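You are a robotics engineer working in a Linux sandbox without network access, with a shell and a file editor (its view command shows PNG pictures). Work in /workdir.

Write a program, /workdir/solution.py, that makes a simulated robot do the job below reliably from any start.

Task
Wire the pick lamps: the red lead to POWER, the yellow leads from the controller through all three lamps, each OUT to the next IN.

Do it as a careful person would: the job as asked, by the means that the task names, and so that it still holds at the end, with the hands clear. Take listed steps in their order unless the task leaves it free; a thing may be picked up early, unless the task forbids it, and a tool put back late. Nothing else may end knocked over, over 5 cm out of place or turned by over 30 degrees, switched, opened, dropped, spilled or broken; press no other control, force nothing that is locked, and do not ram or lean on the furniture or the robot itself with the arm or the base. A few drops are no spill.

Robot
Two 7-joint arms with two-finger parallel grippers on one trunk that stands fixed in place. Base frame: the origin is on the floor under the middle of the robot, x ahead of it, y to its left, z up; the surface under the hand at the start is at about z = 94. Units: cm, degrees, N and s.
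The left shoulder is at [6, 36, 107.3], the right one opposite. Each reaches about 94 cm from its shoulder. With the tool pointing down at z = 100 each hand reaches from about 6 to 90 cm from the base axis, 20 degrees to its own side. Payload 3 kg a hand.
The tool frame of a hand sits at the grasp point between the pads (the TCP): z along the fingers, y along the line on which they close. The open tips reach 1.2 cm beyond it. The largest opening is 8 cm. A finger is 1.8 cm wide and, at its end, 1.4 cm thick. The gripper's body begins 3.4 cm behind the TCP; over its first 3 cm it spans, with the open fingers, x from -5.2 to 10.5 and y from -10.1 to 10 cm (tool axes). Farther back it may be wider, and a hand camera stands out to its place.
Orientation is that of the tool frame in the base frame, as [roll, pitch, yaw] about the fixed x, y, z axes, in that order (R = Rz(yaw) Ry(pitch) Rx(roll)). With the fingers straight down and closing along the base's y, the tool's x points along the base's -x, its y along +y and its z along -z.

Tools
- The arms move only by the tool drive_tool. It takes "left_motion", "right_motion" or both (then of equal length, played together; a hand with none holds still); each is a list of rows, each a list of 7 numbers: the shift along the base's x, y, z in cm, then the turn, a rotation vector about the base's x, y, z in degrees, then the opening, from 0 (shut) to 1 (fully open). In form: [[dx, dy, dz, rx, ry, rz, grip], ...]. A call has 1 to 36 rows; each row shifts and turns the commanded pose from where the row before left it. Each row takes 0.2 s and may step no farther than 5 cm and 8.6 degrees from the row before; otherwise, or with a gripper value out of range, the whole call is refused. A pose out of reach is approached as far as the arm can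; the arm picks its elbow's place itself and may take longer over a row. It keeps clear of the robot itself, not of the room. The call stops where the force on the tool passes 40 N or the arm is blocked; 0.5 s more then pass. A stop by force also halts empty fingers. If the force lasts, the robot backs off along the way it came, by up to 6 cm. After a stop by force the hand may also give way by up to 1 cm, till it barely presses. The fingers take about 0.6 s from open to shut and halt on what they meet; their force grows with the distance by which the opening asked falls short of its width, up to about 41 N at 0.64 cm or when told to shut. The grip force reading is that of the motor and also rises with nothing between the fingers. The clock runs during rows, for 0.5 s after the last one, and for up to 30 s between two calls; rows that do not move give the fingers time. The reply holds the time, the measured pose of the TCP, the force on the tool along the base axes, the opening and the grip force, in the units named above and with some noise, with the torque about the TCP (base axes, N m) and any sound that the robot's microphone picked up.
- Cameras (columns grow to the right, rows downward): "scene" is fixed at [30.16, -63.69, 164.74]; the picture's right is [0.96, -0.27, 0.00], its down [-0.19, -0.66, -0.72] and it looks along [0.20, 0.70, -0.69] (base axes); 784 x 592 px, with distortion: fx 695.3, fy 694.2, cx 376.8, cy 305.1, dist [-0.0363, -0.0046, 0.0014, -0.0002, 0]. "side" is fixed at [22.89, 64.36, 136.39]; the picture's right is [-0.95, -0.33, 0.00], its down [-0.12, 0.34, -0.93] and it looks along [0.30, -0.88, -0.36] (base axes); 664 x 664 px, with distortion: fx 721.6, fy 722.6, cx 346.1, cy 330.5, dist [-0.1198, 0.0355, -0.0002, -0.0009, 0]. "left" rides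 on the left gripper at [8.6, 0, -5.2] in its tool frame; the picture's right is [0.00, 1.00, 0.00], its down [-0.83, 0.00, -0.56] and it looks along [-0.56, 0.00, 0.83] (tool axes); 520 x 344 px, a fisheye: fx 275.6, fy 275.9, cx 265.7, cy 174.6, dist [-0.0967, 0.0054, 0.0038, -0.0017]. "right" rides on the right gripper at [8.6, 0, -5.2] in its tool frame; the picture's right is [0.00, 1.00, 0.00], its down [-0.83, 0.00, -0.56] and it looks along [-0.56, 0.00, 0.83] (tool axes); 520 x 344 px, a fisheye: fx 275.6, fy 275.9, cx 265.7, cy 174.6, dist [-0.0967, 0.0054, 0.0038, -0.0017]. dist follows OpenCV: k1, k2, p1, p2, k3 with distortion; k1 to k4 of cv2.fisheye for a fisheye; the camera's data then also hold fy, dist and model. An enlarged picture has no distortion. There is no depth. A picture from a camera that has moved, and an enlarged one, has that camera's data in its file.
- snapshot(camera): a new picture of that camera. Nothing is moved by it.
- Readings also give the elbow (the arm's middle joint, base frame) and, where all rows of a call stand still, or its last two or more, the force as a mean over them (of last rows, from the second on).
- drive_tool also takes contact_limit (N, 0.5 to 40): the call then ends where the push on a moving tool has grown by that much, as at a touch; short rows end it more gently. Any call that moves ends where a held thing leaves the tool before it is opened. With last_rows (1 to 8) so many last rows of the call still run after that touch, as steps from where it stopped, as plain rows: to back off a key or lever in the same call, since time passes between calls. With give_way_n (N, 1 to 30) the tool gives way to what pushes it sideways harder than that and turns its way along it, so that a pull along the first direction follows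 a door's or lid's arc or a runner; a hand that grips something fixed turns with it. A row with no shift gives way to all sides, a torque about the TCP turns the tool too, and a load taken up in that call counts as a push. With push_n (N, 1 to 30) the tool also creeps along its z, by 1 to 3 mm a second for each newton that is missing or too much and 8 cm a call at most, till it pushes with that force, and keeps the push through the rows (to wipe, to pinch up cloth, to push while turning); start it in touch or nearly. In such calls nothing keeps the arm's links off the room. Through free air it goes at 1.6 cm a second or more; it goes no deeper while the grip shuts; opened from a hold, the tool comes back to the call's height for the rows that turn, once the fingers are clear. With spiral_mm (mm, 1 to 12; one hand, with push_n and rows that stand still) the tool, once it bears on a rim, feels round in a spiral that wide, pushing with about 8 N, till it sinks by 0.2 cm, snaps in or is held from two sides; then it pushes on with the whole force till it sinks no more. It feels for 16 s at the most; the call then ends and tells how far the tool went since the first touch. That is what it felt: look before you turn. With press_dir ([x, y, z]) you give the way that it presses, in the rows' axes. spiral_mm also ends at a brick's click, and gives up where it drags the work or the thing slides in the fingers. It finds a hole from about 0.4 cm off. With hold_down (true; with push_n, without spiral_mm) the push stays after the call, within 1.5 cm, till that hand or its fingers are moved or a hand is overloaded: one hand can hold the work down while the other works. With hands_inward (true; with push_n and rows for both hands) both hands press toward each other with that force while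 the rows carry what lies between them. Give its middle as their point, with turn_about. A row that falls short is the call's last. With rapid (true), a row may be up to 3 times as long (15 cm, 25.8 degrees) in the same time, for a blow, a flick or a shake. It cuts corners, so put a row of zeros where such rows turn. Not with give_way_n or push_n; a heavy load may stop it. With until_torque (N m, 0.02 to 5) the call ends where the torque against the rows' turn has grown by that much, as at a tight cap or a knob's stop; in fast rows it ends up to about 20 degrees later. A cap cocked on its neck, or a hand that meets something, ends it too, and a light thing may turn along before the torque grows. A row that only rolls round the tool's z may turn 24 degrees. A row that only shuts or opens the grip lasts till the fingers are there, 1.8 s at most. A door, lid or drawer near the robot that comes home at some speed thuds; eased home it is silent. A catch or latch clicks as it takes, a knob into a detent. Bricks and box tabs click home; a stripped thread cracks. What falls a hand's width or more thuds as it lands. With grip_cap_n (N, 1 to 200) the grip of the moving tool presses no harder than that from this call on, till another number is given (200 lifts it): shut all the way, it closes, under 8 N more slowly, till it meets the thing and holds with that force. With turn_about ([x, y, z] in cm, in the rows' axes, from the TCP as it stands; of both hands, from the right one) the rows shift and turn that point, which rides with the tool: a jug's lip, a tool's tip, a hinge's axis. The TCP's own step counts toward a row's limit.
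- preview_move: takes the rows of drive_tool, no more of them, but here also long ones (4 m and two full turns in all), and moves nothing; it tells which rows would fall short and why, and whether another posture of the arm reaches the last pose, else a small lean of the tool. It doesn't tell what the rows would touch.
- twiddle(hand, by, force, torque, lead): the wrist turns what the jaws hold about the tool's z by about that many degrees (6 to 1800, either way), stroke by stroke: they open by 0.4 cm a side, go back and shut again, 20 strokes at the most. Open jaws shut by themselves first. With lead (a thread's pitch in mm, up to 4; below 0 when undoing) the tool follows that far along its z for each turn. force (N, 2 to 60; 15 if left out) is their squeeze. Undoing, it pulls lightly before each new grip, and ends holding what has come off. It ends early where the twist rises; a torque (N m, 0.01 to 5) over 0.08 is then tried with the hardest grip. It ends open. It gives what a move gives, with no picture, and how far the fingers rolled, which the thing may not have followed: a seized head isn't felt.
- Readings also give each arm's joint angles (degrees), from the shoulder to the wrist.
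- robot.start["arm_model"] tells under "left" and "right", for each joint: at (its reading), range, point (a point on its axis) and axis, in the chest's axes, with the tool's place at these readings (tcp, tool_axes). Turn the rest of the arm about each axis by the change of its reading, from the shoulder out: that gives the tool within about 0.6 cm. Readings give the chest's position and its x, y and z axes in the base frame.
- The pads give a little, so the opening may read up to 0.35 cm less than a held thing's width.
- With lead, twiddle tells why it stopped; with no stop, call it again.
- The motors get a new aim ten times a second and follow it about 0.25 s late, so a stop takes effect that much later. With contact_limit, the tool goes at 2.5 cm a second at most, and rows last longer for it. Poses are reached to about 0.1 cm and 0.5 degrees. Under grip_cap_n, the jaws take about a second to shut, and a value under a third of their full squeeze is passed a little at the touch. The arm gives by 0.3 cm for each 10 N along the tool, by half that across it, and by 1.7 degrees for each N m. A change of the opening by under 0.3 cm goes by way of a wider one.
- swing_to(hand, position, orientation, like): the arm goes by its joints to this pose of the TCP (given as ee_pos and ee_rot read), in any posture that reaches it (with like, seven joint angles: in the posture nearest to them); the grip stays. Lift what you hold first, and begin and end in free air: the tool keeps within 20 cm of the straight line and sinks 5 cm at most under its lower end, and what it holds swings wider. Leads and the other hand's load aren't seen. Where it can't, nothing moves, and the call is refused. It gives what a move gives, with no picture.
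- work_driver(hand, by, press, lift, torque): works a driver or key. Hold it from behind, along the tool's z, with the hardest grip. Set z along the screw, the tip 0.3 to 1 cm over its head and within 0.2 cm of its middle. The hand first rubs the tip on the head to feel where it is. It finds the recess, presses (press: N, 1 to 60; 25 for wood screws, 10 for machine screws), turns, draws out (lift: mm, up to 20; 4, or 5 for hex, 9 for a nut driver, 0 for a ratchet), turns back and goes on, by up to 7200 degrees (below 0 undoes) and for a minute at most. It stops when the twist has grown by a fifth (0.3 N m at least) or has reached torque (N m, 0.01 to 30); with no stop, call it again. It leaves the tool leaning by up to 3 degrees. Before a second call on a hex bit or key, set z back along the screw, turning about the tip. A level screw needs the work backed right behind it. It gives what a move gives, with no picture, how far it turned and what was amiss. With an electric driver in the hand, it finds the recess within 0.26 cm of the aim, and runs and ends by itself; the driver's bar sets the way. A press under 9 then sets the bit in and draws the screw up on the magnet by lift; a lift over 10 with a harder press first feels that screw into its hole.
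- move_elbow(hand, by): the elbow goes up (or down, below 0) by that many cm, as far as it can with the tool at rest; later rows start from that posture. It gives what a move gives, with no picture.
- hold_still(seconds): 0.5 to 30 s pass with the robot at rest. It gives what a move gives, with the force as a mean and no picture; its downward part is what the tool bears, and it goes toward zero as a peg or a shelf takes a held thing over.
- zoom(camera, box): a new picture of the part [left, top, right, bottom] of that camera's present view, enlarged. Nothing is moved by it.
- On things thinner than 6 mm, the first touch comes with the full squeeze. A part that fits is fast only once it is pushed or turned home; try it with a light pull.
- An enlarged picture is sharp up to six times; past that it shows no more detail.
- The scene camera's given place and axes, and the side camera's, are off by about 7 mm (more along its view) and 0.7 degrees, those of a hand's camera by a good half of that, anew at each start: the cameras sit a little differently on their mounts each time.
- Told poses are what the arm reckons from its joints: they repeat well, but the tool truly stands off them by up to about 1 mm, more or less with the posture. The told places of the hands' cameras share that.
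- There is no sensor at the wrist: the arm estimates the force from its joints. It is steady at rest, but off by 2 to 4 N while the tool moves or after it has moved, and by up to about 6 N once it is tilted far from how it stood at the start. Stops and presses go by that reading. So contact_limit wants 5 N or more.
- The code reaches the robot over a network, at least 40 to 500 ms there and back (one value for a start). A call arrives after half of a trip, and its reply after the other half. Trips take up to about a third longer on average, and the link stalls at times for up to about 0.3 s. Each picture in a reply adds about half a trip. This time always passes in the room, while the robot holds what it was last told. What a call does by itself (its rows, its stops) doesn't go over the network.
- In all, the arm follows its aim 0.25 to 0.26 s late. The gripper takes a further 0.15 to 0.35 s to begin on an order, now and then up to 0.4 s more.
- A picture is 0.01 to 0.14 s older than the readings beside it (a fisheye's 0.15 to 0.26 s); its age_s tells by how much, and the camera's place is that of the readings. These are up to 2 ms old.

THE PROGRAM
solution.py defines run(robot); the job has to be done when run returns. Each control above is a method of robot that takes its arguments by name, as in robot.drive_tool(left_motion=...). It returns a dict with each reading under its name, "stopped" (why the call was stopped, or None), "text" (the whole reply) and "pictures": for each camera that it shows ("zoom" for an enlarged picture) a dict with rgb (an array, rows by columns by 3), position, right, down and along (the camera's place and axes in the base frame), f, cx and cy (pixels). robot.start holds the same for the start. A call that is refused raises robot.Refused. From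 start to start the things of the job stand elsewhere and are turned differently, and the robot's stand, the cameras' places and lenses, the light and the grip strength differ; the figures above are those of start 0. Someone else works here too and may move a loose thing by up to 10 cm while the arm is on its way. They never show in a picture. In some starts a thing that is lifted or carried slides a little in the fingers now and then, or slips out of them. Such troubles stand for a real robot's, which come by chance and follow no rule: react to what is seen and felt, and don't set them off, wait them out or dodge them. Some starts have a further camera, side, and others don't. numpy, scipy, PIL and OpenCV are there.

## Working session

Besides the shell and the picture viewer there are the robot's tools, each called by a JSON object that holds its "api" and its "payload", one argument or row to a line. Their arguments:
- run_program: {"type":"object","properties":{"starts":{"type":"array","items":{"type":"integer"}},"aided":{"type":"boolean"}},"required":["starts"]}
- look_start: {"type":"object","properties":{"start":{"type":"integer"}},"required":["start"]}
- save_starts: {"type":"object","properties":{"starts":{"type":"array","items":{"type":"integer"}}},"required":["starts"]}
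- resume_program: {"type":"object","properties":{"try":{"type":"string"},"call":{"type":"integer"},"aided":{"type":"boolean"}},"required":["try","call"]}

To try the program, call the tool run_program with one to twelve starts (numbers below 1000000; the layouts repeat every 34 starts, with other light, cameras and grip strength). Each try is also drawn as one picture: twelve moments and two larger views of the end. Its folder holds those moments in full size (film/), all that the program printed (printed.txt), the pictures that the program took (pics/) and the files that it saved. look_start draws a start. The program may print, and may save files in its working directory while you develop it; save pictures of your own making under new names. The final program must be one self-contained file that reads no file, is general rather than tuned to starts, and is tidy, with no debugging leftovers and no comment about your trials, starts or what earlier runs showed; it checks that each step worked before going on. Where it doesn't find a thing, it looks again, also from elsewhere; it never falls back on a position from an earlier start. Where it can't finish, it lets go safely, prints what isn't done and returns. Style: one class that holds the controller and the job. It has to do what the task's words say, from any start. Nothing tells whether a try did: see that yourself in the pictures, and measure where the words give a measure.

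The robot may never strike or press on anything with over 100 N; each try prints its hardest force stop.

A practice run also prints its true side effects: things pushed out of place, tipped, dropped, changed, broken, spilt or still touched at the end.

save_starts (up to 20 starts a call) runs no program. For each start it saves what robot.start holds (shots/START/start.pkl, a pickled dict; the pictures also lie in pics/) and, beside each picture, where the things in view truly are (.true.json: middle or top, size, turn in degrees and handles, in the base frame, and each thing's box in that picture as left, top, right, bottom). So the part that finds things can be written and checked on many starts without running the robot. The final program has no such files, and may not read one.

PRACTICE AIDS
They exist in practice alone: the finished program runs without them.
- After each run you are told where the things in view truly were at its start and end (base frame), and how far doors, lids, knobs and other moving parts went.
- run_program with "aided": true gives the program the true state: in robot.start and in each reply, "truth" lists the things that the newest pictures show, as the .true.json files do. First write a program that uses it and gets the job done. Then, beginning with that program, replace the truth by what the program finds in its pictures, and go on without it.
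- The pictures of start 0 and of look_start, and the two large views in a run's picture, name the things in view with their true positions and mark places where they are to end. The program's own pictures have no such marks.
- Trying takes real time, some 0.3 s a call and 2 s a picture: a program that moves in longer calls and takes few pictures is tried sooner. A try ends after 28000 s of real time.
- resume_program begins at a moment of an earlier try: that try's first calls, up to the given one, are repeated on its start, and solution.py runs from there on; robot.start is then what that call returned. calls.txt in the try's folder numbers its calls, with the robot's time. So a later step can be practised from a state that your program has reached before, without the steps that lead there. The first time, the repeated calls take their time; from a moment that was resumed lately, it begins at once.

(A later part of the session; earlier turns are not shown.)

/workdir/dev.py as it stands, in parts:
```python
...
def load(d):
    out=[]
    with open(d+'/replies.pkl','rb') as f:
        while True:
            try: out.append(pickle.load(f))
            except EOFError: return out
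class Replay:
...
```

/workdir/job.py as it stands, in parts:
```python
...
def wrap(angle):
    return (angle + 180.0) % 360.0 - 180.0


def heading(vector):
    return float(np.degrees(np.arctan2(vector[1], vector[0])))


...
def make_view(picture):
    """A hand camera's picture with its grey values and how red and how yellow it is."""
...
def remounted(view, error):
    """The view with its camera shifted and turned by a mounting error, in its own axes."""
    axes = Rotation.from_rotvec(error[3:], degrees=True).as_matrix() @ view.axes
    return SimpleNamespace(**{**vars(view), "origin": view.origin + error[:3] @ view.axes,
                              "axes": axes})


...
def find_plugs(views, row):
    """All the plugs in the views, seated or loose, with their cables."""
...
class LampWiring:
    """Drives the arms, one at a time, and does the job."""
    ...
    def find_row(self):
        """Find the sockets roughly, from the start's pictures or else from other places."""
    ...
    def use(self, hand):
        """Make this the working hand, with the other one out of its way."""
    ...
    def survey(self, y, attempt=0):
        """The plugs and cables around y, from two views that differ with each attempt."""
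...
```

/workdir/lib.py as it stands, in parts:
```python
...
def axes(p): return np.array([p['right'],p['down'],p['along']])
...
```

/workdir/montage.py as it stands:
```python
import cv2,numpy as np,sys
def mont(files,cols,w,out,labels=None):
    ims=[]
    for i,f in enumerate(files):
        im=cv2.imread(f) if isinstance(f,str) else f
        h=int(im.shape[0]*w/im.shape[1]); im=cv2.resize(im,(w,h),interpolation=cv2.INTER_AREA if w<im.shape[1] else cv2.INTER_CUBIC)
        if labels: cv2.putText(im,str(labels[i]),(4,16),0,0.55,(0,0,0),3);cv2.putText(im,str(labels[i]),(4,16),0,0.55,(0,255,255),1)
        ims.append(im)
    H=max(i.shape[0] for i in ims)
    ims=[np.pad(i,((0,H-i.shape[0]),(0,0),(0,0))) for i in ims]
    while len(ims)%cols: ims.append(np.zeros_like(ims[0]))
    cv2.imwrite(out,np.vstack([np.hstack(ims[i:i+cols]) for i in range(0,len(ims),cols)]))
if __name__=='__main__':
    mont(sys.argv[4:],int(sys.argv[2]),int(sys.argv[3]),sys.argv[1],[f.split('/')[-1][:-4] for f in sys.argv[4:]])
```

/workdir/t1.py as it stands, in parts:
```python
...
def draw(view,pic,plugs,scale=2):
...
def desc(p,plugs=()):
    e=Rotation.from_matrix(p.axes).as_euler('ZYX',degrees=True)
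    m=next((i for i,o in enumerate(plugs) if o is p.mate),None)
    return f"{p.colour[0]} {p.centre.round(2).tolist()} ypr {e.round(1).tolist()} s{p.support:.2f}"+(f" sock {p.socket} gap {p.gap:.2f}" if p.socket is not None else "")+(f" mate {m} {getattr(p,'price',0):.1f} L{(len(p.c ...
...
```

{"api": "run_program", "payload": {
  "starts": [2,8,11,14,19,22,30,33,1,6,23,28]
}}

```text
start 2: the program ran to its end; ended at 39 s after 31 calls; force stops 0; side effects: none; picture: runs/011_start2/film.png
truly, at the start (base frame, cm): red lead middle [45.8, 26.5, 94.4]; red plug middle [49.8, 21.0, 94.8], turned -88.0 degrees; yellow lead middle [41.1, 15.7, 94.3]; yellow plug middle [50.2, 17.0, 94.8], turned -107.0 degrees; yellow plug middle [47.8, 9.4, 94.8], turned -107.0 degrees; yellow lead middle [40.7, -1.9, 94.5]; yellow plug middle [49.3, 1.5, 94.8], turned -94.0 degrees; yellow plug middle [48.8, -6.5, 94.9], turned -94.0 degrees; yellow lead middle [46.5, -6.4, 94.3]; yellow plug middle [55.8, -6.1, 94.8], turned -114.0 degrees; yellow plug middle [52.5, -13.4, 94.8], turned -114.0 degrees; terminal power switch middle [63.0, -34.0, 115.8], turned to 30.0 degrees (shut -30.0, open 30.0); dish lid middle [76.0, -15.8, 111.6], turned -90.0 degrees; pumpkin slice middle [75.8, -15.6, 108.5], turned -90.0 degrees; long dish middle [76.0, -15.6, 108.7], turned -90.0 degrees; next order key middle [63.5, -42.5, 116.2], slid to -0.0 (shut 0.0, open 0.3)
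truly, at the end (base frame, cm): red lead middle [45.8, 26.5, 94.4]; red plug middle [49.8, 21.0, 94.8], turned -88.0 degrees; yellow lead middle [41.1, 15.7, 94.3]; yellow plug middle [50.2, 17.0, 94.8], turned -107.0 degrees; yellow plug middle [47.8, 9.4, 94.8], turned -107.0 degrees; yellow lead middle [40.7, -1.9, 94.5]; yellow plug middle [49.3, 1.5, 94.8], turned -94.0 degrees; yellow plug middle [48.8, -6.5, 94.9], turned -94.0 degrees; yellow lead middle [46.5, -6.4, 94.3]; yellow plug middle [55.8, -6.1, 94.8], turned -114.0 degrees; yellow plug middle [52.5, -13.4, 94.8], turned -114.0 degrees; next order key middle [63.5, -42.5, 116.2], slid to -0.0 (shut 0.0, open 0.3); terminal power switch middle [63.0, -34.0, 115.8], turned to 30.0 degrees (shut -30.0, open 30.0); cancel key middle [63.5, -49.0, 116.2], slid to -0.0 (shut 0.0, open 0.3); long dish middle [76.0, -45.0, 127.8], turned -90.0 degrees; top tool drawer unit drawer middle [57.5, 14.7, 81.9], slid to 0.0 (shut 0.0, open 48.0)
truly, parts that move: terminal power switch turns from -30 (shut) to 30 (open) degrees: 30 at the start, 30 to 30 on the way, 30 at the end; next order key slides from 0 (shut) to 3 (open) mm: -0 at the start, -0 to -0 on the way, -0 at the end; cancel key slides from 0 (shut) to 3 (open) mm: -0 at the start, -0 to -0 on the way, -0 at the end; top tool drawer unit drawer slides from 0 (shut) to 480 (open) mm: 0 at the start, 0 to 0 on the way, 0 at the end; second tool drawer unit drawer slides from 0 (shut) to 480 (open) mm: 0 at the start, 0 to 0 on the way, 0 at the end

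start 8: the program ran to its end; ended at 43 s after 31 calls; force stops 0; side effects: none; picture: runs/011_start8/film.png
truly, at the start (base frame, cm): red lead middle [50.3, 26.8, 94.4]; red plug middle [53.3, 20.5, 94.8], turned -93.0 degrees; yellow lead middle [44.0, 9.6, 94.3]; yellow plug middle [50.5, 16.2, 94.8], turned -70.0 degrees; yellow plug middle [53.2, 8.7, 94.8], turned -70.0 degrees; yellow lead middle [40.6, -2.5, 94.3]; yellow plug middle [48.7, 2.0, 94.8], turned -86.0 degrees; yellow plug middle [49.2, -5.9, 94.8], turned -86.0 degrees; yellow lead middle [51.1, -7.2, 94.3]; yellow plug middle [60.3, -7.0, 94.8], turned -115.0 degrees; yellow plug middle [57.0, -14.3, 94.8], turned -115.0 degrees; terminal power switch middle [68.0, -34.0, 115.8], turned to 30.0 degrees (shut -30.0, open 30.0); next order key middle [68.4, -42.5, 116.2], slid to -0.0 (shut 0.0, open 0.3); dish lid middle [81.0, -15.8, 111.6], turned -90.0 degrees; pumpkin slice middle [80.8, -15.6, 108.5], turned -90.0 degrees; long dish middle [81.0, -15.6, 108.7], turned -90.0 degrees
truly, at the end (base frame, cm): red lead middle [50.3, 26.8, 94.4]; red plug middle [53.3, 20.5, 94.8], turned -93.0 degrees; yellow lead middle [44.0, 9.6, 94.3]; yellow plug middle [50.5, 16.2, 94.8], turned -70.0 degrees; yellow plug middle [53.2, 8.7, 94.8], turned -70.0 degrees; yellow lead middle [40.6, -2.5, 94.3]; yellow plug middle [48.7, 2.0, 94.8], turned -86.0 degrees; yellow plug middle [49.2, -5.9, 94.8], turned -86.0 degrees; yellow lead middle [51.1, -7.2, 94.3]; yellow plug middle [60.3, -7.0, 94.8], turned -115.0 degrees; yellow plug middle [57.0, -14.3, 94.8], turned -115.0 degrees; next order key middle [68.4, -42.5, 116.2], slid to -0.0 (shut 0.0, open 0.3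); terminal power switch middle [68.0, -34.0, 115.8], turned to 30.0 degrees (shut -30.0, open 30.0); cancel key middle [68.4, -49.0, 116.2], slid to -0.0 (shut 0.0, open 0.3); top tool drawer unit drawer middle [62.5, 14.7, 81.9], slid to 0.0 (shut 0.0, open 48.0); long dish middle [81.0, -45.0, 127.8], turned -90.0 degrees
truly, parts that move: terminal power switch turns from -30 (shut) to 30 (open) degrees: 30 at the start, 30 to 30 on the way, 30 at the end; next order key slides from 0 (shut) to 3 (open) mm: -0 at the start, -0 to -0 on the way, -0 at the end; cancel key slides from 0 (shut) to 3 (open) mm: -0 at the start, -0 to -0 on the way, -0 at the end; top tool drawer unit drawer slides from 0 (shut) to 480 (open) mm: 0 at the start, 0 to 0 on the way, 0 at the end; second tool drawer unit drawer slides from 0 (shut) to 480 (open) mm: 0 at the start, 0 to 0 on the way, 0 at the end

start 11: the program ran to its end; ended at 56 s after 31 calls; force stops 0; side effects: none; picture: runs/011_start11/film.png
truly, at the start (base frame, cm): red lead middle [56.4, 11.1, 94.4]; red plug middle [61.8, 6.0, 94.8], turned -90.0 degrees; yellow lead middle [54.2, -0.8, 94.3]; yellow plug middle [62.8, 2.7, 94.8], turned -93.0 degrees; yellow plug middle [62.3, -5.3, 94.8], turned -93.0 degrees; yellow lead middle [56.7, -19.4, 94.3]; yellow plug middle [63.8, -14.5, 94.8], turned -74.0 degrees; yellow plug middle [66.1, -22.2, 94.8], turned -74.0 degrees; yellow lead middle [48.3, -29.7, 94.3]; yellow plug middle [55.5, -24.0, 94.8], turned -77.0 degrees; yellow plug middle [57.3, -31.8, 94.8], turned -77.0 degrees; terminal power switch middle [73.0, -49.0, 115.8], turned to 30.0 degrees (shut -30.0, open 30.0); next order key middle [73.5, -57.5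, 116.2], slid to -0.0 (shut 0.0, open 0.3); dish lid middle [86.0, -30.8, 111.6], turned -90.0 degrees; pumpkin slice middle [85.8, -30.6, 108.5], turned -90.0 degrees; long dish middle [86.0, -30.6, 108.7], turned -90.0 degrees
truly, at the end (base frame, cm): red lead middle [56.4, 11.1, 94.4]; red plug middle [61.8, 6.0, 94.8], turned -90.0 degrees; yellow lead middle [54.2, -0.8, 94.3]; yellow plug middle [62.8, 2.7, 94.8], turned -93.0 degrees; yellow plug middle [62.3, -5.3, 94.8], turned -93.0 degrees; yellow lead middle [56.7, -19.4, 94.3]; yellow plug middle [63.8, -14.5, 94.8], turned -74.0 degrees; yellow plug middle [66.1, -22.2, 94.8], turned -74.0 degrees; yellow lead middle [48.3, -29.7, 94.3]; yellow plug middle [55.5, -24.0, 94.8], turned -77.0 degrees; yellow plug middle [57.3, -31.8, 94.8], turned -77.0 degrees; terminal power switch middle [73.0, -49.0, 115.8], turned to 30.0 degrees (shut -30.0, open 30.0); next order key middle [73.5, -57.5, 116.2], slid to -0.0 (shut 0.0, open 0.3); cancel key middle [73.5, -64.0, 116.2], slid to -0.0 (shut 0.0, open 0.3); top tool drawer unit drawer middle [67.5, -0.3, 81.9], slid to 0.0 (shut 0.0, open 48.0)
truly, parts that move: terminal power switch turns from -30 (shut) to 30 (open) degrees: 30 at the start, 30 to 30 on the way, 30 at the end; next order key slides from 0 (shut) to 3 (open) mm: -0 at the start, -0 to -0 on the way, -0 at the end; cancel key slides from 0 (shut) to 3 (open) mm: -0 at the start, -0 to -0 on the way, -0 at the end; top tool drawer unit drawer slides from 0 (shut) to 480 (open) mm: 0 at the start, 0 to 0 on the way, 0 at the end; second tool drawer unit drawer slides from 0 (shut) to 480 (open) mm: 0 at the start, 0 to 0 on the way, 0 at the end

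start 14: the program ran to its end; ended at 44 s after 31 calls; force stops 0; side effects: none; picture: runs/011_start14/film.png
truly, at the start (base frame, cm): red lead middle [45.5, 16.8, 94.4]; red plug middle [49.0, 10.6, 94.8], turned -93.0 degrees; yellow lead middle [41.9, 4.6, 94.3]; yellow plug middle [51.0, 6.0, 94.8], turned -106.0 degrees; yellow plug middle [48.8, -1.6, 94.8], turned -106.0 degrees; yellow lead middle [46.1, -16.1, 94.3]; yellow plug middle [52.1, -9.0, 94.8], turned -66.0 degrees; yellow plug middle [55.3, -16.3, 94.8], turned -66.0 degrees; yellow lead middle [45.3, -22.1, 94.6]; yellow plug middle [54.1, -25.0, 94.8], turned -134.0 degrees; yellow plug middle [48.5, -30.7, 94.8], turned -134.0 degrees; terminal power switch middle [63.0, -44.0, 115.8], turned to 30.0 degrees (shut -30.0, open 30.0); dish lid middle [76.0, -25.8, 111.6], turned -90.0 degrees; next order key middle [63.4, -52.5, 116.2], slid to -0.0 (shut 0.0, open 0.3); pumpkin slice middle [75.8, -25.6, 108.5], turned -90.0 degrees; long dish middle [76.0, -25.6, 108.7], turned -90.0 degrees
truly, at the end (base frame, cm): red lead middle [45.5, 16.8, 94.4]; red plug middle [49.0, 10.6, 94.8], turned -93.0 degrees; yellow lead middle [41.9, 4.6, 94.3]; yellow plug middle [51.0, 6.0, 94.8], turned -106.0 degrees; yellow plug middle [48.8, -1.6, 94.8], turned -106.0 degrees; yellow lead middle [46.1, -16.1, 94.3]; yellow plug middle [52.1, -9.0, 94.8], turned -66.0 degrees; yellow plug middle [55.3, -16.3, 94.8], turned -66.0 degrees; yellow lead middle [45.3, -22.1, 94.6]; yellow plug middle [54.1, -25.0, 94.8], turned -134.0 degrees; yellow plug middle [48.5, -30.7, 94.8], turned -134.0 degrees; terminal power switch middle [63.0, -44.0, 115.8], turned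 to 30.0 degrees (shut -30.0, open 30.0); next order key middle [63.4, -52.5, 116.2], slid to -0.0 (shut 0.0, open 0.3); cancel key middle [63.4, -59.0, 116.2], slid to -0.0 (shut 0.0, open 0.3); long dish middle [76.0, -55.0, 127.8], turned -90.0 degrees; dish lid middle [76.0, -55.2, 130.7], turned -90.0 degrees
truly, parts that move: terminal power switch turns from -30 (shut) to 30 (open) degrees: 30 at the start, 30 to 30 on the way, 30 at the end; next order key slides from 0 (shut) to 3 (open) mm: -0 at the start, -0 to -0 on the way, -0 at the end; cancel key slides from 0 (shut) to 3 (open) mm: -0 at the start, -0 to -0 on the way, -0 at the end; top tool drawer unit drawer slides from 0 (shut) to 480 (open) mm: 0 at the start, 0 to 0 on the way, 0 at the end; second tool drawer unit drawer slides from 0 (shut) to 480 (open) mm: 0 at the start, 0 to 0 on the way, 0 at the end

start 19: the program ran to its end; ended at 47 s after 31 calls; force stops 0; side effects: none; picture: runs/011_start19/film.png
truly, at the start (base frame, cm): red lead middle [56.5, 26.1, 94.4]; red plug middle [62.0, 20.9, 94.8], turned -91.0 degrees; yellow lead middle [55.7, 14.3, 94.3]; yellow plug middle [64.4, 17.5, 94.8], turned -95.0 degrees; yellow plug middle [63.7, 9.5, 94.8], turned -95.0 degrees; yellow lead middle [53.4, -2.6, 94.3]; yellow plug middle [61.7, 1.5, 94.8], turned -90.0 degrees; yellow plug middle [61.8, -6.5, 94.8], turned -90.0 degrees; yellow lead middle [44.2, -4.0, 94.3]; yellow plug middle [52.6, -0.3, 94.8], turned -91.0 degrees; yellow plug middle [52.4, -8.3, 94.8], turned -91.0 degrees; terminal power switch middle [73.0, -34.0, 115.8], turned to 30.0 degrees (shut -30.0, open 30.0); next order key middle [73.4, -42.5, 116.2], slid to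 -0.0 (shut 0.0, open 0.3); dish lid middle [86.0, -15.8, 111.6], turned -90.0 degrees; pumpkin slice middle [85.8, -15.6, 108.5], turned -90.0 degrees; cancel key middle [73.4, -49.0, 116.2], slid to -0.0 (shut 0.0, open 0.3)
truly, at the end (base frame, cm): red lead middle [56.5, 26.1, 94.4]; red plug middle [62.0, 20.9, 94.8], turned -91.0 degrees; yellow lead middle [55.7, 14.3, 94.3]; yellow plug middle [64.4, 17.5, 94.8], turned -95.0 degrees; yellow plug middle [63.7, 9.5, 94.8], turned -95.0 degrees; yellow lead middle [53.4, -2.6, 94.3]; yellow plug middle [61.7, 1.5, 94.8], turned -90.0 degrees; yellow plug middle [61.8, -6.5, 94.8], turned -90.0 degrees; yellow lead middle [44.2, -4.0, 94.3]; yellow plug middle [52.6, -0.3, 94.8], turned -91.0 degrees; yellow plug middle [52.4, -8.3, 94.8], turned -91.0 degrees; next order key middle [73.4, -42.5, 116.2], slid to -0.0 (shut 0.0, open 0.3); terminal power switch middle [73.0, -34.0, 115.8], turned to 30.0 degrees (shut -30.0, open 30.0); cancel key middle [73.4, -49.0, 116.2], slid to -0.0 (shut 0.0, open 0.3); top tool drawer unit drawer middle [67.5, 14.7, 81.9], slid to 0.0 (shut 0.0, open 48.0)
truly, parts that move: terminal power switch turns from -30 (shut) to 30 (open) degrees: 30 at the start, 30 to 30 on the way, 30 at the end; next order key slides from 0 (shut) to 3 (open) mm: -0 at the start, -0 to -0 on the way, -0 at the end; cancel key slides from 0 (shut) to 3 (open) mm: -0 at the start, -0 to -0 on the way, -0 at the end; top tool drawer unit drawer slides from 0 (shut) to 480 (open) mm: 0 at the start, 0 to 0 on the way, 0 at the end; second tool drawer unit drawer slides from 0 (shut) to 480 (open) mm: 0 at the start, 0 to 0 on the way, 0 at the end

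start 22: the program ran to its end; ended at 42 s after 31 calls; force stops 0; side effects: none; picture: runs/011_start22/film.png
truly, at the start (base frame, cm): red lead middle [46.4, 26.1, 94.4]; red plug middle [51.8, 21.0, 94.8], turned -90.0 degrees; yellow lead middle [42.5, 15.7, 94.3]; yellow plug middle [51.6, 16.9, 94.8], turned -108.0 degrees; yellow plug middle [49.2, 9.3, 94.8], turned -108.0 degrees; yellow lead middle [42.6, -6.8, 94.5]; yellow plug middle [48.2, 0.8, 94.8], turned -62.0 degrees; yellow plug middle [51.7, -6.5, 94.8], turned -60.0 degrees; yellow lead middle [43.5, -14.3, 94.5]; yellow plug middle [52.2, -14.4, 94.9], turned -117.0 degrees; yellow plug middle [50.3, -19.8, 94.8], turned -102.0 degrees; terminal power switch middle [63.0, -34.0, 115.8], turned to 30.0 degrees (shut -30.0, open 30.0); dish lid middle [76.0, -15.8, 111.6], turned -90.0 degrees; pumpkin slice middle [75.8, -15.6, 108.5], turned -90.0 degrees; long dish middle [76.0, -15.6, 108.7], turned -90.0 degrees; next order key middle [63.5, -42.5, 116.2], slid to -0.0 (shut 0.0, open 0.3)
truly, at the end (base frame, cm): red lead middle [46.4, 26.1, 94.4]; red plug middle [51.8, 21.0, 94.8], turned -90.0 degrees; yellow lead middle [42.5, 15.7, 94.3]; yellow plug middle [51.6, 16.9, 94.8], turned -108.0 degrees; yellow plug middle [49.2, 9.3, 94.8], turned -108.0 degrees; yellow lead middle [42.6, -6.8, 94.5]; yellow plug middle [48.2, 0.8, 94.8], turned -62.0 degrees; yellow plug middle [51.7, -6.5, 94.8], turned -60.0 degrees; yellow lead middle [43.5, -14.3, 94.5]; yellow plug middle [52.2, -14.4, 94.9], turned -117.0 degrees; yellow plug middle [50.3, -19.8, 94.8], turned -102.0 degrees; next order key middle [63.5, -42.5, 116.2], slid to -0.0 (shut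 0.0, open 0.3); terminal power switch middle [63.0, -34.0, 115.8], turned to 30.0 degrees (shut -30.0, open 30.0); cancel key middle [63.5, -49.0, 116.2], slid to -0.0 (shut 0.0, open 0.3); long dish middle [76.0, -45.0, 127.8], turned -90.0 degrees; dish lid middle [76.0, -45.2, 130.7], turned -90.0 degrees
truly, parts that move: terminal power switch turns from -30 (shut) to 30 (open) degrees: 30 at the start, 30 to 30 on the way, 30 at the end; next order key slides from 0 (shut) to 3 (open) mm: -0 at the start, -0 to -0 on the way, -0 at the end; cancel key slides from 0 (shut) to 3 (open) mm: -0 at the start, -0 to -0 on the way, -0 at the end; top tool drawer unit drawer slides from 0 (shut) to 480 (open) mm: 0 at the start, 0 to 0 on the way, 0 at the end; second tool drawer unit drawer slides from 0 (shut) to 480 (open) mm: 0 at the start, 0 to 0 on the way, 0 at the end

start 30: the program ran to its end; ended at 40 s after 31 calls; force stops 0; side effects: none; picture: runs/011_start30/film.png
truly, at the start (base frame, cm): red lead middle [56.2, 16.3, 94.4]; red plug middle [61.1, 10.7, 94.8], turned -95.0 degrees; yellow lead middle [52.0, 5.1, 94.3]; yellow plug middle [61.1, 6.7, 94.8], turned -105.0 degrees; yellow plug middle [59.0, -1.0, 94.8], turned -105.0 degrees; yellow lead middle [58.0, -12.1, 94.3]; yellow plug middle [66.9, -9.6, 94.8], turned -101.0 degrees; yellow plug middle [65.5, -17.5, 94.8], turned -100.0 degrees; yellow lead middle [50.1, -15.5, 94.4]; yellow plug middle [58.3, -11.2, 94.8], turned -88.0 degrees; yellow plug middle [58.6, -19.3, 94.8], turned -88.0 degrees; terminal power switch middle [73.0, -44.0, 115.8], turned to 30.0 degrees (shut -30.0, open 30.0); next order key middle [73.4, -52.5, 116.2], slid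 to -0.0 (shut 0.0, open 0.3); dish lid middle [86.0, -25.8, 111.6], turned -90.0 degrees; pumpkin slice middle [85.8, -25.6, 108.5], turned -90.0 degrees; long dish middle [86.0, -25.6, 108.7], turned -90.0 degrees
truly, at the end (base frame, cm): red lead middle [56.2, 16.3, 94.4]; red plug middle [61.1, 10.7, 94.8], turned -95.0 degrees; yellow lead middle [52.0, 5.1, 94.3]; yellow plug middle [61.1, 6.7, 94.8], turned -105.0 degrees; yellow plug middle [59.0, -1.0, 94.8], turned -105.0 degrees; yellow lead middle [58.0, -12.1, 94.3]; yellow plug middle [66.9, -9.6, 94.8], turned -101.0 degrees; yellow plug middle [65.5, -17.5, 94.8], turned -100.0 degrees; yellow lead middle [50.1, -15.5, 94.4]; yellow plug middle [58.3, -11.2, 94.8], turned -88.0 degrees; yellow plug middle [58.6, -19.3, 94.8], turned -88.0 degrees; terminal power switch middle [73.0, -44.0, 115.8], turned to 30.0 degrees (shut -30.0, open 30.0); next order key middle [73.4, -52.5, 116.2], slid to -0.0 (shut 0.0, open 0.3); cancel key middle [73.4, -59.0, 116.2], slid to -0.0 (shut 0.0, open 0.3); top tool drawer unit drawer middle [67.5, 4.7, 81.9], slid to 0.0 (shut 0.0, open 48.0)
truly, parts that move: terminal power switch turns from -30 (shut) to 30 (open) degrees: 30 at the start, 30 to 30 on the way, 30 at the end; next order key slides from 0 (shut) to 3 (open) mm: -0 at the start, -0 to -0 on the way, -0 at the end; cancel key slides from 0 (shut) to 3 (open) mm: -0 at the start, -0 to -0 on the way, -0 at the end; top tool drawer unit drawer slides from 0 (shut) to 480 (open) mm: 0 at the start, 0 to 0 on the way, 0 at the end; second tool drawer unit drawer slides from 0 (shut) to 480 (open) mm: 0 at the start, 0 to 0 on the way, 0 at the end

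start 33: the program ran to its end; ended at 41 s after 31 calls; force stops 0; side effects: none; picture: runs/011_start33/film.png
truly, at the start (base frame, cm): red lead middle [55.7, 25.9, 94.4]; red plug middle [59.8, 20.3, 94.8], turned -85.0 degrees; yellow lead middle [54.4, 13.4, 94.3]; yellow plug middle [63.2, 16.3, 94.8], turned -98.0 degrees; yellow plug middle [62.2, 8.3, 94.8], turned -97.0 degrees; yellow lead middle [58.6, -5.6, 94.4]; yellow plug middle [64.7, 0.4, 94.8], turned -76.0 degrees; yellow plug middle [66.6, -7.4, 94.8], turned -76.0 degrees; yellow lead middle [47.0, -6.4, 94.3]; yellow plug middle [54.8, -1.5, 94.8], turned -84.0 degrees; yellow plug middle [55.7, -9.5, 94.8], turned -84.0 degrees; terminal power switch middle [73.0, -34.0, 115.8], turned to 30.0 degrees (shut -30.0, open 30.0); next order key middle [73.4, -42.5, 116.2], slid to -0.0 (shut 0.0, open 0.3); dish lid middle [86.0, -15.8, 111.6], turned -90.0 degrees; pumpkin slice middle [85.8, -15.6, 108.5], turned -90.0 degrees; long dish middle [86.0, -15.6, 108.7], turned -90.0 degrees
truly, at the end (base frame, cm): red lead middle [55.7, 25.9, 94.4]; red plug middle [59.8, 20.3, 94.8], turned -85.0 degrees; yellow lead middle [54.4, 13.4, 94.3]; yellow plug middle [63.2, 16.3, 94.8], turned -98.0 degrees; yellow plug middle [62.2, 8.3, 94.8], turned -97.0 degrees; yellow lead middle [58.6, -5.6, 94.4]; yellow plug middle [64.7, 0.4, 94.8], turned -76.0 degrees; yellow plug middle [66.6, -7.4, 94.8], turned -76.0 degrees; yellow lead middle [47.0, -6.4, 94.3]; yellow plug middle [54.8, -1.5, 94.8], turned -84.0 degrees; yellow plug middle [55.7, -9.5, 94.8], turned -84.0 degrees; next order key middle [73.4, -42.5, 116.2], slid to -0.0 (shut 0.0, open 0.3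); terminal power switch middle [73.0, -34.0, 115.8], turned to 30.0 degrees (shut -30.0, open 30.0); cancel key middle [73.4, -49.0, 116.2], slid to -0.0 (shut 0.0, open 0.3); top tool drawer unit drawer middle [67.5, 14.7, 81.9], slid to 0.0 (shut 0.0, open 48.0)
truly, parts that move: terminal power switch turns from -30 (shut) to 30 (open) degrees: 30 at the start, 30 to 30 on the way, 30 at the end; next order key slides from 0 (shut) to 3 (open) mm: -0 at the start, -0 to -0 on the way, -0 at the end; cancel key slides from 0 (shut) to 3 (open) mm: -0 at the start, -0 to -0 on the way, -0 at the end; top tool drawer unit drawer slides from 0 (shut) to 480 (open) mm: 0 at the start, 0 to 0 on the way, 0 at the end; second tool drawer unit drawer slides from 0 (shut) to 480 (open) mm: 0 at the start, 0 to 0 on the way, 0 at the end

start 1: the program ran to its end; ended at 42 s after 31 calls; force stops 0; side effects: none; picture: runs/011_start1/film.png
truly, at the start (base frame, cm): red lead middle [51.4, 21.1, 94.4]; red plug middle [56.6, 15.9, 94.8], turned -88.0 degrees; yellow lead middle [48.6, 8.9, 94.3]; yellow plug middle [57.0, 12.7, 94.8], turned -91.0 degrees; yellow plug middle [56.8, 4.7, 94.8], turned -91.0 degrees; yellow lead middle [43.6, -9.9, 94.3]; yellow plug middle [50.4, -3.7, 94.8], turned -73.0 degrees; yellow plug middle [52.7, -11.4, 94.8], turned -73.0 degrees; yellow lead middle [50.0, -20.2, 94.3]; yellow plug middle [58.9, -17.8, 94.8], turned -101.0 degrees; yellow plug middle [57.4, -25.6, 94.8], turned -101.0 degrees; terminal power switch middle [68.0, -39.0, 115.8], turned to 30.0 degrees (shut -30.0, open 30.0); next order key middle [68.5, -47.5, 116.2], slid to -0.0 (shut 0.0, open 0.3); cancel key middle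 [68.5, -54.0, 116.2], slid to -0.0 (shut 0.0, open 0.3); dish lid middle [81.0, -20.8, 111.6], turned -90.0 degrees; pumpkin slice middle [80.8, -20.6, 108.5], turned -90.0 degrees
truly, at the end (base frame, cm): red lead middle [51.4, 21.1, 94.4]; red plug middle [56.6, 15.9, 94.8], turned -88.0 degrees; yellow lead middle [48.6, 8.9, 94.3]; yellow plug middle [57.0, 12.7, 94.8], turned -91.0 degrees; yellow plug middle [56.8, 4.7, 94.8], turned -91.0 degrees; yellow lead middle [43.6, -9.9, 94.3]; yellow plug middle [50.4, -3.7, 94.8], turned -73.0 degrees; yellow plug middle [52.7, -11.4, 94.8], turned -73.0 degrees; yellow lead middle [50.0, -20.2, 94.3]; yellow plug middle [58.9, -17.8, 94.8], turned -101.0 degrees; yellow plug middle [57.4, -25.6, 94.8], turned -101.0 degrees; terminal power switch middle [68.0, -39.0, 115.8], turned to 30.0 degrees (shut -30.0, open 30.0); next order key middle [68.5, -47.5, 116.2], slid to -0.0 (shut 0.0, open 0.3); cancel key middle [68.5, -54.0, 116.2], slid to -0.0 (shut 0.0, open 0.3); top tool drawer unit drawer middle [62.5, 9.7, 81.9], slid to 0.0 (shut 0.0, open 48.0)
truly, parts that move: terminal power switch turns from -30 (shut) to 30 (open) degrees: 30 at the start, 30 to 30 on the way, 30 at the end; next order key slides from 0 (shut) to 3 (open) mm: -0 at the start, -0 to -0 on the way, -0 at the end; cancel key slides from 0 (shut) to 3 (open) mm: -0 at the start, -0 to -0 on the way, -0 at the end; top tool drawer unit drawer slides from 0 (shut) to 480 (open) mm: 0 at the start, 0 to 0 on the way, 0 at the end; second tool drawer unit drawer slides from 0 (shut) to 480 (open) mm: 0 at the start, 0 to 0 on the way, 0 at the end

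start 6: the program ran to its end; ended at 43 s after 31 calls; force stops 0; side effects: none; picture: runs/011_start6/film.png
truly, at the start (base frame, cm): red lead middle [60.8, 30.8, 94.4]; red plug middle [64.9, 25.3, 94.8], turned -84.0 degrees; yellow lead middle [56.4, 17.2, 94.3]; yellow plug middle [64.8, 21.0, 94.8], turned -91.0 degrees; yellow plug middle [64.6, 13.0, 94.8], turned -91.0 degrees; yellow lead middle [52.5, 1.9, 94.3]; yellow plug middle [60.3, 6.9, 94.8], turned -83.0 degrees; yellow plug middle [61.3, -1.0, 94.8], turned -83.0 degrees; yellow lead middle [60.3, -7.9, 94.3]; yellow plug middle [69.4, -9.4, 94.8], turned -125.0 degrees; yellow plug middle [64.8, -16.0, 94.8], turned -125.0 degrees; terminal power switch middle [78.0, -29.0, 115.8], turned to 30.0 degrees (shut -30.0, open 30.0); next order key middle [78.5, -37.5, 116.2], slid to -0.0 (shut 0.0, open 0.3); dish lid middle [91.0, -10.8, 111.6], turned -90.0 degrees; cancel key middle [78.5, -44.0, 116.2], slid to -0.0 (shut 0.0, open 0.3); pumpkin slice middle [90.8, -10.6, 108.5], turned -90.0 degrees
truly, at the end (base frame, cm): red lead middle [60.8, 30.8, 94.4]; red plug middle [64.9, 25.3, 94.8], turned -84.0 degrees; yellow lead middle [56.4, 17.2, 94.3]; yellow plug middle [64.8, 21.0, 94.8], turned -91.0 degrees; yellow plug middle [64.6, 13.0, 94.8], turned -91.0 degrees; yellow lead middle [52.5, 1.9, 94.3]; yellow plug middle [60.3, 6.9, 94.8], turned -83.0 degrees; yellow plug middle [61.3, -1.0, 94.8], turned -83.0 degrees; yellow lead middle [60.3, -7.9, 94.3]; yellow plug middle [69.4, -9.4, 94.8], turned -125.0 degrees; yellow plug middle [64.8, -16.0, 94.8], turned -125.0 degrees; top tool drawer unit drawer middle [72.5, 19.7, 81.9], slid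 to 0.0 (shut 0.0, open 48.0); cancel key middle [78.5, -44.0, 116.2], slid to -0.0 (shut 0.0, open 0.3); next order key middle [78.5, -37.5, 116.2], slid to -0.0 (shut 0.0, open 0.3); terminal power switch middle [78.0, -29.0, 115.8], turned to 30.0 degrees (shut -30.0, open 30.0)
truly, parts that move: terminal power switch turns from -30 (shut) to 30 (open) degrees: 30 at the start, 30 to 30 on the way, 30 at the end; next order key slides from 0 (shut) to 3 (open) mm: -0 at the start, -0 to -0 on the way, -0 at the end; cancel key slides from 0 (shut) to 3 (open) mm: -0 at the start, -0 to -0 on the way, -0 at the end; top tool drawer unit drawer slides from 0 (shut) to 480 (open) mm: 0 at the start, 0 to 0 on the way, 0 at the end; second tool drawer unit drawer slides from 0 (shut) to 480 (open) mm: 0 at the start, 0 to 0 on the way, 0 at the end

start 23: the program ran to its end; ended at 42 s after 31 calls; force stops 0; side effects: none; picture: runs/011_start23/film.png
truly, at the start (base frame, cm): red lead middle [51.4, 11.1, 94.4]; red plug middle [56.8, 6.0, 94.8], turned -90.0 degrees; yellow lead middle [48.5, 0.0, 94.3]; yellow plug middle [57.4, 2.5, 94.8], turned -100.0 degrees; yellow plug middle [56.1, -5.4, 94.8], turned -100.0 degrees; yellow lead middle [45.0, -18.2, 94.3]; yellow plug middle [53.3, -15.0, 94.8], turned -89.0 degrees; yellow plug middle [53.4, -23.0, 94.8], turned -89.0 degrees; yellow lead middle [36.8, -26.8, 94.2]; yellow plug middle [45.3, -23.2, 94.8], turned -92.0 degrees; yellow plug middle [44.9, -31.2, 94.8], turned -92.0 degrees; terminal power switch middle [68.0, -49.0, 115.8], turned to 30.0 degrees (shut -30.0, open 30.0); next order key middle [68.4, -57.5, 116.2], slid to -0.0 (shut 0.0, open 0.3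); dish lid middle [81.0, -30.8, 111.6], turned -90.0 degrees; pumpkin slice middle [80.8, -30.6, 108.5], turned -90.0 degrees; dish lid middle [81.0, -60.2, 130.7], turned -90.0 degrees
truly, at the end (base frame, cm): red lead middle [51.4, 11.1, 94.4]; red plug middle [56.8, 6.0, 94.8], turned -90.0 degrees; yellow lead middle [48.5, 0.0, 94.3]; yellow plug middle [57.4, 2.5, 94.8], turned -100.0 degrees; yellow plug middle [56.1, -5.4, 94.8], turned -100.0 degrees; yellow lead middle [45.0, -18.2, 94.3]; yellow plug middle [53.3, -15.0, 94.8], turned -89.0 degrees; yellow plug middle [53.4, -23.0, 94.8], turned -89.0 degrees; yellow lead middle [36.8, -26.8, 94.2]; yellow plug middle [45.3, -23.2, 94.8], turned -92.0 degrees; yellow plug middle [44.9, -31.2, 94.8], turned -92.0 degrees; terminal power switch middle [68.0, -49.0, 115.8], turned to 30.0 degrees (shut -30.0, open 30.0); next order key middle [68.4, -57.5, 116.2], slid to -0.0 (shut 0.0, open 0.3); cancel key middle [68.4, -64.0, 116.2], slid to -0.0 (shut 0.0, open 0.3); top tool drawer unit drawer middle [62.5, -0.3, 81.9], slid to 0.0 (shut 0.0, open 48.0)
truly, parts that move: terminal power switch turns from -30 (shut) to 30 (open) degrees: 30 at the start, 30 to 30 on the way, 30 at the end; next order key slides from 0 (shut) to 3 (open) mm: -0 at the start, -0 to -0 on the way, -0 at the end; cancel key slides from 0 (shut) to 3 (open) mm: -0 at the start, -0 to -0 on the way, -0 at the end; top tool drawer unit drawer slides from 0 (shut) to 480 (open) mm: 0 at the start, 0 to 0 on the way, 0 at the end; second tool drawer unit drawer slides from 0 (shut) to 480 (open) mm: 0 at the start, 0 to 0 on the way, 0 at the end

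start 28: the program ran to its end; ended at 50 s after 31 calls; force stops 0; side effects: none; picture: runs/011_start28/film.png
truly, at the start (base frame, cm): red lead middle [61.3, 25.8, 94.4]; red plug middle [66.4, 20.8, 94.8], turned -84.0 degrees; yellow lead middle [55.7, 12.3, 94.3]; yellow plug middle [63.7, 16.9, 94.8], turned -86.0 degrees; yellow plug middle [64.3, 8.9, 94.8], turned -86.0 degrees; yellow lead middle [54.4, -1.0, 94.3]; yellow plug middle [63.4, 1.0, 94.8], turned -103.0 degrees; yellow plug middle [61.7, -6.8, 94.8], turned -103.0 degrees; yellow lead middle [57.9, -10.6, 94.3]; yellow plug middle [67.3, -11.9, 94.8], turned -126.0 degrees; yellow plug middle [62.6, -18.3, 94.8], turned -126.0 degrees; terminal power switch middle [78.0, -34.0, 115.8], turned to 30.0 degrees (shut -30.0, open 30.0); cancel key middle [78.4, -49.0, 116.2], slid to -0.0 (shut 0.0, open 0.3); dish lid middle [91.0, -15.8, 111.6], turned -90.0 degrees; firm tofu block middle [91.0, -45.0, 127.7], turned -90.0 degrees; long dish middle [91.0, -45.0, 127.8], turned -90.0 degrees
truly, at the end (base frame, cm): red lead middle [61.3, 25.8, 94.4]; red plug middle [66.4, 20.8, 94.8], turned -84.0 degrees; yellow lead middle [55.7, 12.3, 94.3]; yellow plug middle [63.7, 16.9, 94.8], turned -86.0 degrees; yellow plug middle [64.3, 8.9, 94.8], turned -86.0 degrees; yellow lead middle [54.4, -1.0, 94.3]; yellow plug middle [63.4, 1.0, 94.8], turned -103.0 degrees; yellow plug middle [61.7, -6.8, 94.8], turned -103.0 degrees; yellow lead middle [57.9, -10.6, 94.3]; yellow plug middle [67.3, -11.9, 94.8], turned -126.0 degrees; yellow plug middle [62.6, -18.3, 94.8], turned -126.0 degrees; top tool drawer unit drawer middle [72.5, 14.7, 81.9], slid to 0.0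 (shut 0.0, open 48.0); next order key middle [78.4, -42.5, 116.2], slid to -0.0 (shut 0.0, open 0.3); terminal power switch middle [78.0, -34.0, 115.8], turned to 30.0 degrees (shut -30.0, open 30.0); cancel key middle [78.4, -49.0, 116.2], slid to -0.0 (shut 0.0, open 0.3)
truly, parts that move: terminal power switch turns from -30 (shut) to 30 (open) degrees: 30 at the start, 30 to 30 on the way, 30 at the end; cancel key slides from 0 (shut) to 3 (open) mm: -0 at the start, -0 to -0 on the way, -0 at the end; top tool drawer unit drawer slides from 0 (shut) to 480 (open) mm: 0 at the start, 0 to 0 on the way, 0 at the end; second tool drawer unit drawer slides from 0 (shut) to 480 (open) mm: 0 at the start, 0 to 0 on the way, 0 at the end; next order key slides from 0 (shut) to 3 (open) mm: -0 at the start, -0 to -0 on the way, -0 at the end
```

```bash
cd /workdir && cut -c1-200 runs/011_start2/log.txt | head -40; grep -h -E "^(left|right) \[|wall" runs/011_start*/log.txt | paste - - - | cut -c1-220
```

```text
#1 park l d[-16.36, 16.68, -8.69] -> [37.96, 41.94, 124.03] [-179.9, 0.2, -180.0] F[-0.4, -0.3, 1.2] op 8.0 t2.6
#2 park r d[-17.43, -26.16, 0.1] -> [37.98, -42.03, 123.92] [179.9, 0.2, -179.8] F[3.2, -0.2, -0.4] op 8.0 t4.8
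#3 calibrate r d[5.02, 35.33, -9.92] -> [42.96, -6.63, 114.08] [-179.6, -0.3, 179.7] F[0.8, -0.8, -0.8] op 8.0 t7.4
#4 calibrate r d[4.04, -0.07, -11.08] -> [47.08, -6.79, 103.01] [179.7, 0.0, 179.8] F[0.0, 0.6, 1.1] op 8.0 t9.0
#5 calibrate snapshot {'camera': 'right'}
#6 calibrate r d[-2.08, -4.91, -0.01] -> [44.93, -11.74, 103.03] [-179.8, 24.1, -144.6] F[2.9, 0.5, -2.9] op 8.0 t11.2
#7 calibrate snapshot {'camera': 'right'}
#8 calibrate r d[0.07, 10.04, -0.03] -> [45.06, -1.68, 102.98] [179.9, 24.1, 145.0] F[0.3, 0.2, 1.4] op 8.0 t14.3
#9 calibrate snapshot {'camera': 'right'}
#10 calibrate r d[6.94, -5.02, -1.98] -> [52.01, -6.69, 101.01] [-180.0, 24.0, -179.9] F[1.4, 0.3, 1.2] op 8.0 t16.4
#11 calibrate snapshot {'camera': 'right'}
#12 calibrate r d[-9.01, -0.01, 12.99] -> [42.93, -6.6, 113.98] [180.0, 0.1, 179.8] F[0.8, 0.2, -0.9] op 8.0 t17.9
right [59.26 21.36 97.6 ] 0.21 [ 0.22  0.26 -0.08  0.33 -0.06  0.2 ]
#13 survey r d[1.44, -0.55, 6.02] -> [44.45, -7.25, 120.02] [-179.7, -14.2, -179.8] F[1.2, 1.1, -0.6] op 8.0 t19.2
#14 survey snapshot {'camera': 'right'}
#15 survey r d[-0.03, -15.9, -0.02] -> [44.37, -23.11, 120.05] [179.6, -14.1, -179.6] F[1.1, 0.9, 0.1] op 8.0 t21.1
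#16 survey snapshot {'camera': 'right'}
#17 park r d[-6.37, -18.89, 3.95] -> [38.01, -42.02, 123.98] [179.9, 0.2, -179.9] F[0.4, 1.4, -0.5] op 8.0 t23.0
#18 calibrate l d[5.31, -32.35, -10.02] -> [43.23, 9.7, 114.01] [179.8, 0.0, -179.9] F[-0.8, 0.7, 0.6] op 8.0 t25.4
#19 calibrate l d[4.07, -0.09, -11.01] -> [47.37, 9.6, 103.04] [180.0, 0.0, 180.0] F[-0.2, -0.7, -0.7] op 8.0 t26.9
#20 calibrate snapshot {'camera': 'left'}
#21 calibrate l d[-2.05, -4.99, -0.04] -> [45.33, 4.58, 103.0] [-179.5, 24.1, -144.3] F[0.4, 2.8, -0.4] op 8.0 t29.2
#22 calibrate snapshot {'camera': 'left'}
#23 calibrate l d[-0.04, 10.03, 0.0] -> [45.32, 14.62, 102.91] [-180.0, 24.0, 145.0] F[3.1, 0.8, -1.8] op 8.0 t32.3
#24 calibrate snapshot {'camera': 'left'}
#25 calibrate l d[6.98, -4.99, -1.91] -> [52.31, 9.63, 101.07] [180.0, 24.1, -179.5] F[0.2, 0.8, -1.8] op 8.0 t34.4
#26 calibrate snapshot {'camera': 'left'}
#27 calibrate l d[-9.01, -0.03, 12.93] -> [43.26, 9.57, 113.98] [-179.8, 0.2, 179.9] F[-0.7, 0.2, -1.2] op 8.0 t35.9
left [59.56 21.08 97.6 ] -0.11 [ 0.23  0.05  0.56  0.23  0.33 -0.06]
#28 survey l d[1.26, -6.31, 6.02] -> [44.54, 3.26, 120.05] [179.5, -14.4, -180.0] F[-1.6, -0.7, 0.1] op 8.0 t37.5
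#29 survey snapshot {'camera': 'left'}
#30 survey l d[0.01, 16.0, -0.05] -> [44.55, 19.28, 120.0] [-179.9, -13.9, 179.7] F[-2.2, -1.0, -0.5] op 8.0 t39.3
#31 survey snapshot {'camera': 'left'}
wall 75
right [64.18 16.17 97.6 ] 0.21 [-0.3  -0.25  0.02  0.03 -0.14 -0.13]	left [64.17 16.31 97.6 ] 0.05 [-0.28  0.33  0.46 -0.33 -0.33  0.15]	wall 78
right [69.19  6.22 97.6 ] 0.15 [ 0.21  0.18 -0.04  0.37  0.13  0.2 ]	left [69.38  6.24 97.6 ] 0.02 [-0.34 -0.13 -0.22 -0.25 -0.07  0.19]	wall 88
right [59.34 11.14 97.6 ] -0.04 [ 0.01 -0.36  0.6   0.1  -0.16 -0.23]	left [59.11 11.15 97.6 ] -0.0 [-0.44  0.45  0.85  0.41  0.28 -0.06]	wall 81
right [69.26 21.24 97.6 ] 0.05 [ 0.03  0.01 -0.63  0.15 -0.18  0.37]	left [69.35 21.29 97.6 ] 0.17 [-0.01  0.05  1.34  0.23  0.08  0.16]	wall 66
right [59.26 21.36 97.6 ] 0.21 [ 0.22  0.26 -0.08  0.33 -0.06  0.2 ]	left [59.56 21.08 97.6 ] -0.11 [ 0.23  0.05  0.56  0.23  0.33 -0.06]	wall 75
right [59.32 21.25 97.6 ] -0.1 [ 0.07  0.06 -0.09  0.25  0.25  0.33]	left [59.11 21.4  97.59] 0.26 [ 0.55 -0.11  0.53  0.35  0.04  0.09]	wall 76
right [64.4   6.25 97.6 ] -0.13 [0.07 0.14 0.24 0.45 0.3  0.32]	left [64.21  6.28 97.6 ] 0.1 [-0.13 -0.71 -0.44  0.31 -0.07  0.16]	wall 62
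right [74.28 21.26 97.6 ] -0.01 [ 0.05  0.05 -0.13  0.09  0.36 -0.42]	left [74.   21.44 97.59] 0.49 [ 0.36 -0.26 -0.04 -0.01 -0.56  0.05]	wall 68
right [69.31 11.25 97.6 ] -0.03 [ 0.01  0.49  0.3   0.09 -0.22 -0.  ]	left [69.42 11.26 97.6 ] 0.03 [ 0.16 -0.33  0.18  0.27 -0.2  -0.09]	wall 74
right [69.4  21.27 97.59] -0.08 [ 0.07  0.21 -0.18  0.2  -0.16 -0.33]	left [69.48 21.14 97.6 ] -0.0 [ 0.   -0.22  0.25  0.06  0.06 -0.06]	wall 76
right [74.25 26.38 97.6 ] 0.12 [-0.16 -0.03 -0.29  0.49 -0.2   0.16]	left [74.22 26.28 97.6 ] 0.02 [-0.33 -0.03 -0.71  0.23 -0.09 -0.29]	wall 81
right [64.47 21.12 97.61] -0.2 [-0.12 -0.08  0.94  0.24  0.03 -0.16]	left [64.36 21.32 97.6 ] 0.07 [ 0.04 -0.17  0.63  0.57 -0.37 -0.07]	wall 61
```

```bash
cd /workdir && cat > t2.py <<'EOF'
import sys,glob,json,time,pickle,os
import dev,job
from job import *
from t1 import draw,desc
from montage import mont
def surveys(d):
    f=d+'/surveys.pkl'
    if os.path.exists(f): return pickle.load(open(f,'rb'))
    r=dev.Replay(d); j=job.LampWiring(r); j.find_row(); out=[]
    for hand,k in (('right',5),('left',1)):
        j.use(hand); j.survey(j.row.sockets[k:k+2,1].mean())
        pics=[x[2]['pictures'][hand] for x in r.log[:r.n+1] if x[0]=='snapshot'][-2:]
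        out.append((hand,j.row,j.mount,pics))
    pickle.dump(out,open(f,'wb')); return out
def truth(n):
    T={}
    for f in glob.glob(f'shots/{n}/pics/*.true.json'):
        for t in json.load(open(f))['things']:
            if 'plug' in t['name']: T[tuple(t['centre'])]=t
    return list(T.values())
if __name__=='__main__':
  ims=[]
  for n in [int(a) for a in sys.argv[1:]]:
    d=f'runs/011_start{n}'; T=truth(n)
    for hand,row,mount,pics in surveys(d):
        views=[remounted(make_view(p),mount) for p in pics]
        t=time.time(); P=find_plugs(views,row); print(n,hand,'t %.1f'%(time.time()-t),len(P),'of',len(T))
        for i,p in enumerate(P):
            q=min(T,key=lambda t:np.linalg.norm(p.centre-t['centre']))
            print('   ',i,desc(p,P),'| err',(p.centre-q['centre']).round(2).tolist(),round(wrap(heading(p.axes[:,0])-q['yaw']-90),1))
        ims+=[draw(v,pp['rgb'],P) for v,pp in zip(views,pics)]
  mont(ims[:8],2,1000,'v/t2.png',None)
EOF
python3 t2.py 2 22
```

```text
Traceback (most recent call last):
  File "/workdir/t2.py", line 25, in <module>
    for hand,row,mount,pics in surveys(d):
                               ~~~~~~~^^^
  File "/workdir/t2.py", line 12, in surveys
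    pics=[x[2]['pictures'][hand] for x in r.log[:r.n+1] if x[0]=='snapshot'][-2:]
          ~~~~~~~~~~~~~~~~^^^^^^
KeyError: 'left'
```

```bash
cd /workdir && sed -i "s/pics=\[x\[2\]\['pictures'\]\[hand\] for x in r.log\[:r.n+1\] if x\[0\]=='snapshot'\]\[-2:\]/pics=[x[2]['pictures'][hand] for x in r.log[:r.n+1] if x[0]=='snapshot' and hand in x[2]['pictures']][-2:]/" t2.py && python3 t2.py 2 22
```

```text
2 right t 2.0 3 of 7
    0 y [55.91, -5.93, 94.58] ypr [-22.5, 0.5, 2.9] s0.89 mate 2 5.4 L25.5 curl 180 | err [0.11, 0.17, -0.22] 1.5
    1 y [48.92, -6.37, 94.65] ypr [-3.9, -0.3, 1.7] s0.87 | err [0.12, 0.13, -0.25] 0.1
    2 y [52.66, -13.3, 94.59] ypr [-23.2, 0.1, 1.4] s0.84 mate 0 5.4 L25.5 curl -180 | err [0.16, 0.1, -0.21] 0.8
2 left t 2.1 6 of 7
    0 y [50.49, 16.84, 94.64] ypr [-17.6, -1.1, 3.1] s0.89 mate 3 6.1 L25.5 curl 183 | err [0.29, -0.16, -0.16] -0.6
    1 y [49.19, -6.84, 94.57] ypr [-6.8, 1.2, -5.1] s0.83 mate 2 13.6 L25.5 curl -181 | err [0.39, -0.34, -0.33] -2.8
    2 y [49.57, 1.28, 94.63] ypr [-5.6, 0.4, -1.8] s0.80 mate 1 13.6 L25.5 curl 181 | err [0.27, -0.22, -0.17] -1.6
    3 y [48.1, 9.18, 94.65] ypr [-18.3, -0.9, 0.8] s0.74 mate 0 6.1 L25.5 curl -183 | err [0.3, -0.22, -0.15] -1.3
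    4 y [56.1, -6.38, 94.65] ypr [-24.5, 0.5, -1.0] s0.66 mate 5 11.8 L25.5 curl 183 | err [0.3, -0.28, -0.15] -0.5
    5 y [52.85, -13.74, 94.62] ypr [-27.7, 1.5, -2.1] s0.60 mate 4 11.8 L25.5 curl -183 | err [0.35, -0.34, -0.18] -3.7
22 right t 1.7 3 of 7
    0 y [52.27, -14.37, 94.69] ypr [-27.3, 0.1, 1.6] s0.82 mate 2 6.5 L25.5 curl 195 | err [0.07, 0.03, -0.21] -0.3
    1 y [51.77, -6.46, 94.57] ypr [29.0, -0.2, -4.3] s0.70 | err [0.07, 0.04, -0.23] -1.0
    2 y [50.37, -19.77, 94.6] ypr [-11.6, 0.2, 2.2] s0.69 mate 0 6.5 L25.5 curl -195 | err [0.07, 0.03, -0.2] 0.4
22 left t 2.5 6 of 7
    0 y [51.8, -6.34, 94.52] ypr [30.6, -1.6, -1.1] s0.99 mate 3 6.0 L25.5 curl -177 | err [0.1, 0.16, -0.28] 0.6
    1 y [51.54, 17.23, 94.68] ypr [-17.0, 0.0, 2.4] s0.86 mate 4 5.0 L25.5 curl 183 | err [-0.06, 0.33, -0.12] 1.0
    2 y [50.51, -19.81, 94.43] ypr [-15.6, 2.5, -0.2] s0.85 mate 5 6.8 L25.5 curl -188 | err [0.21, -0.01, -0.37] -3.6
    3 y [48.27, 0.97, 94.5] ypr [29.6, -2.1, -3.9] s0.83 mate 0 6.0 L25.5 curl 177 | err [0.07, 0.17, -0.3] 1.6
    4 y [49.13, 9.58, 94.63] ypr [-18.4, -0.6, -0.1] s0.75 mate 1 5.0 L25.5 curl -183 | err [-0.07, 0.28, -0.17] -0.4
    5 y [52.35, -14.36, 94.56] ypr [-29.4, 2.2, -1.0] s0.63 mate 2 6.8 L25.5 curl 188 | err [0.15, 0.04, -0.34] -2.4
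```

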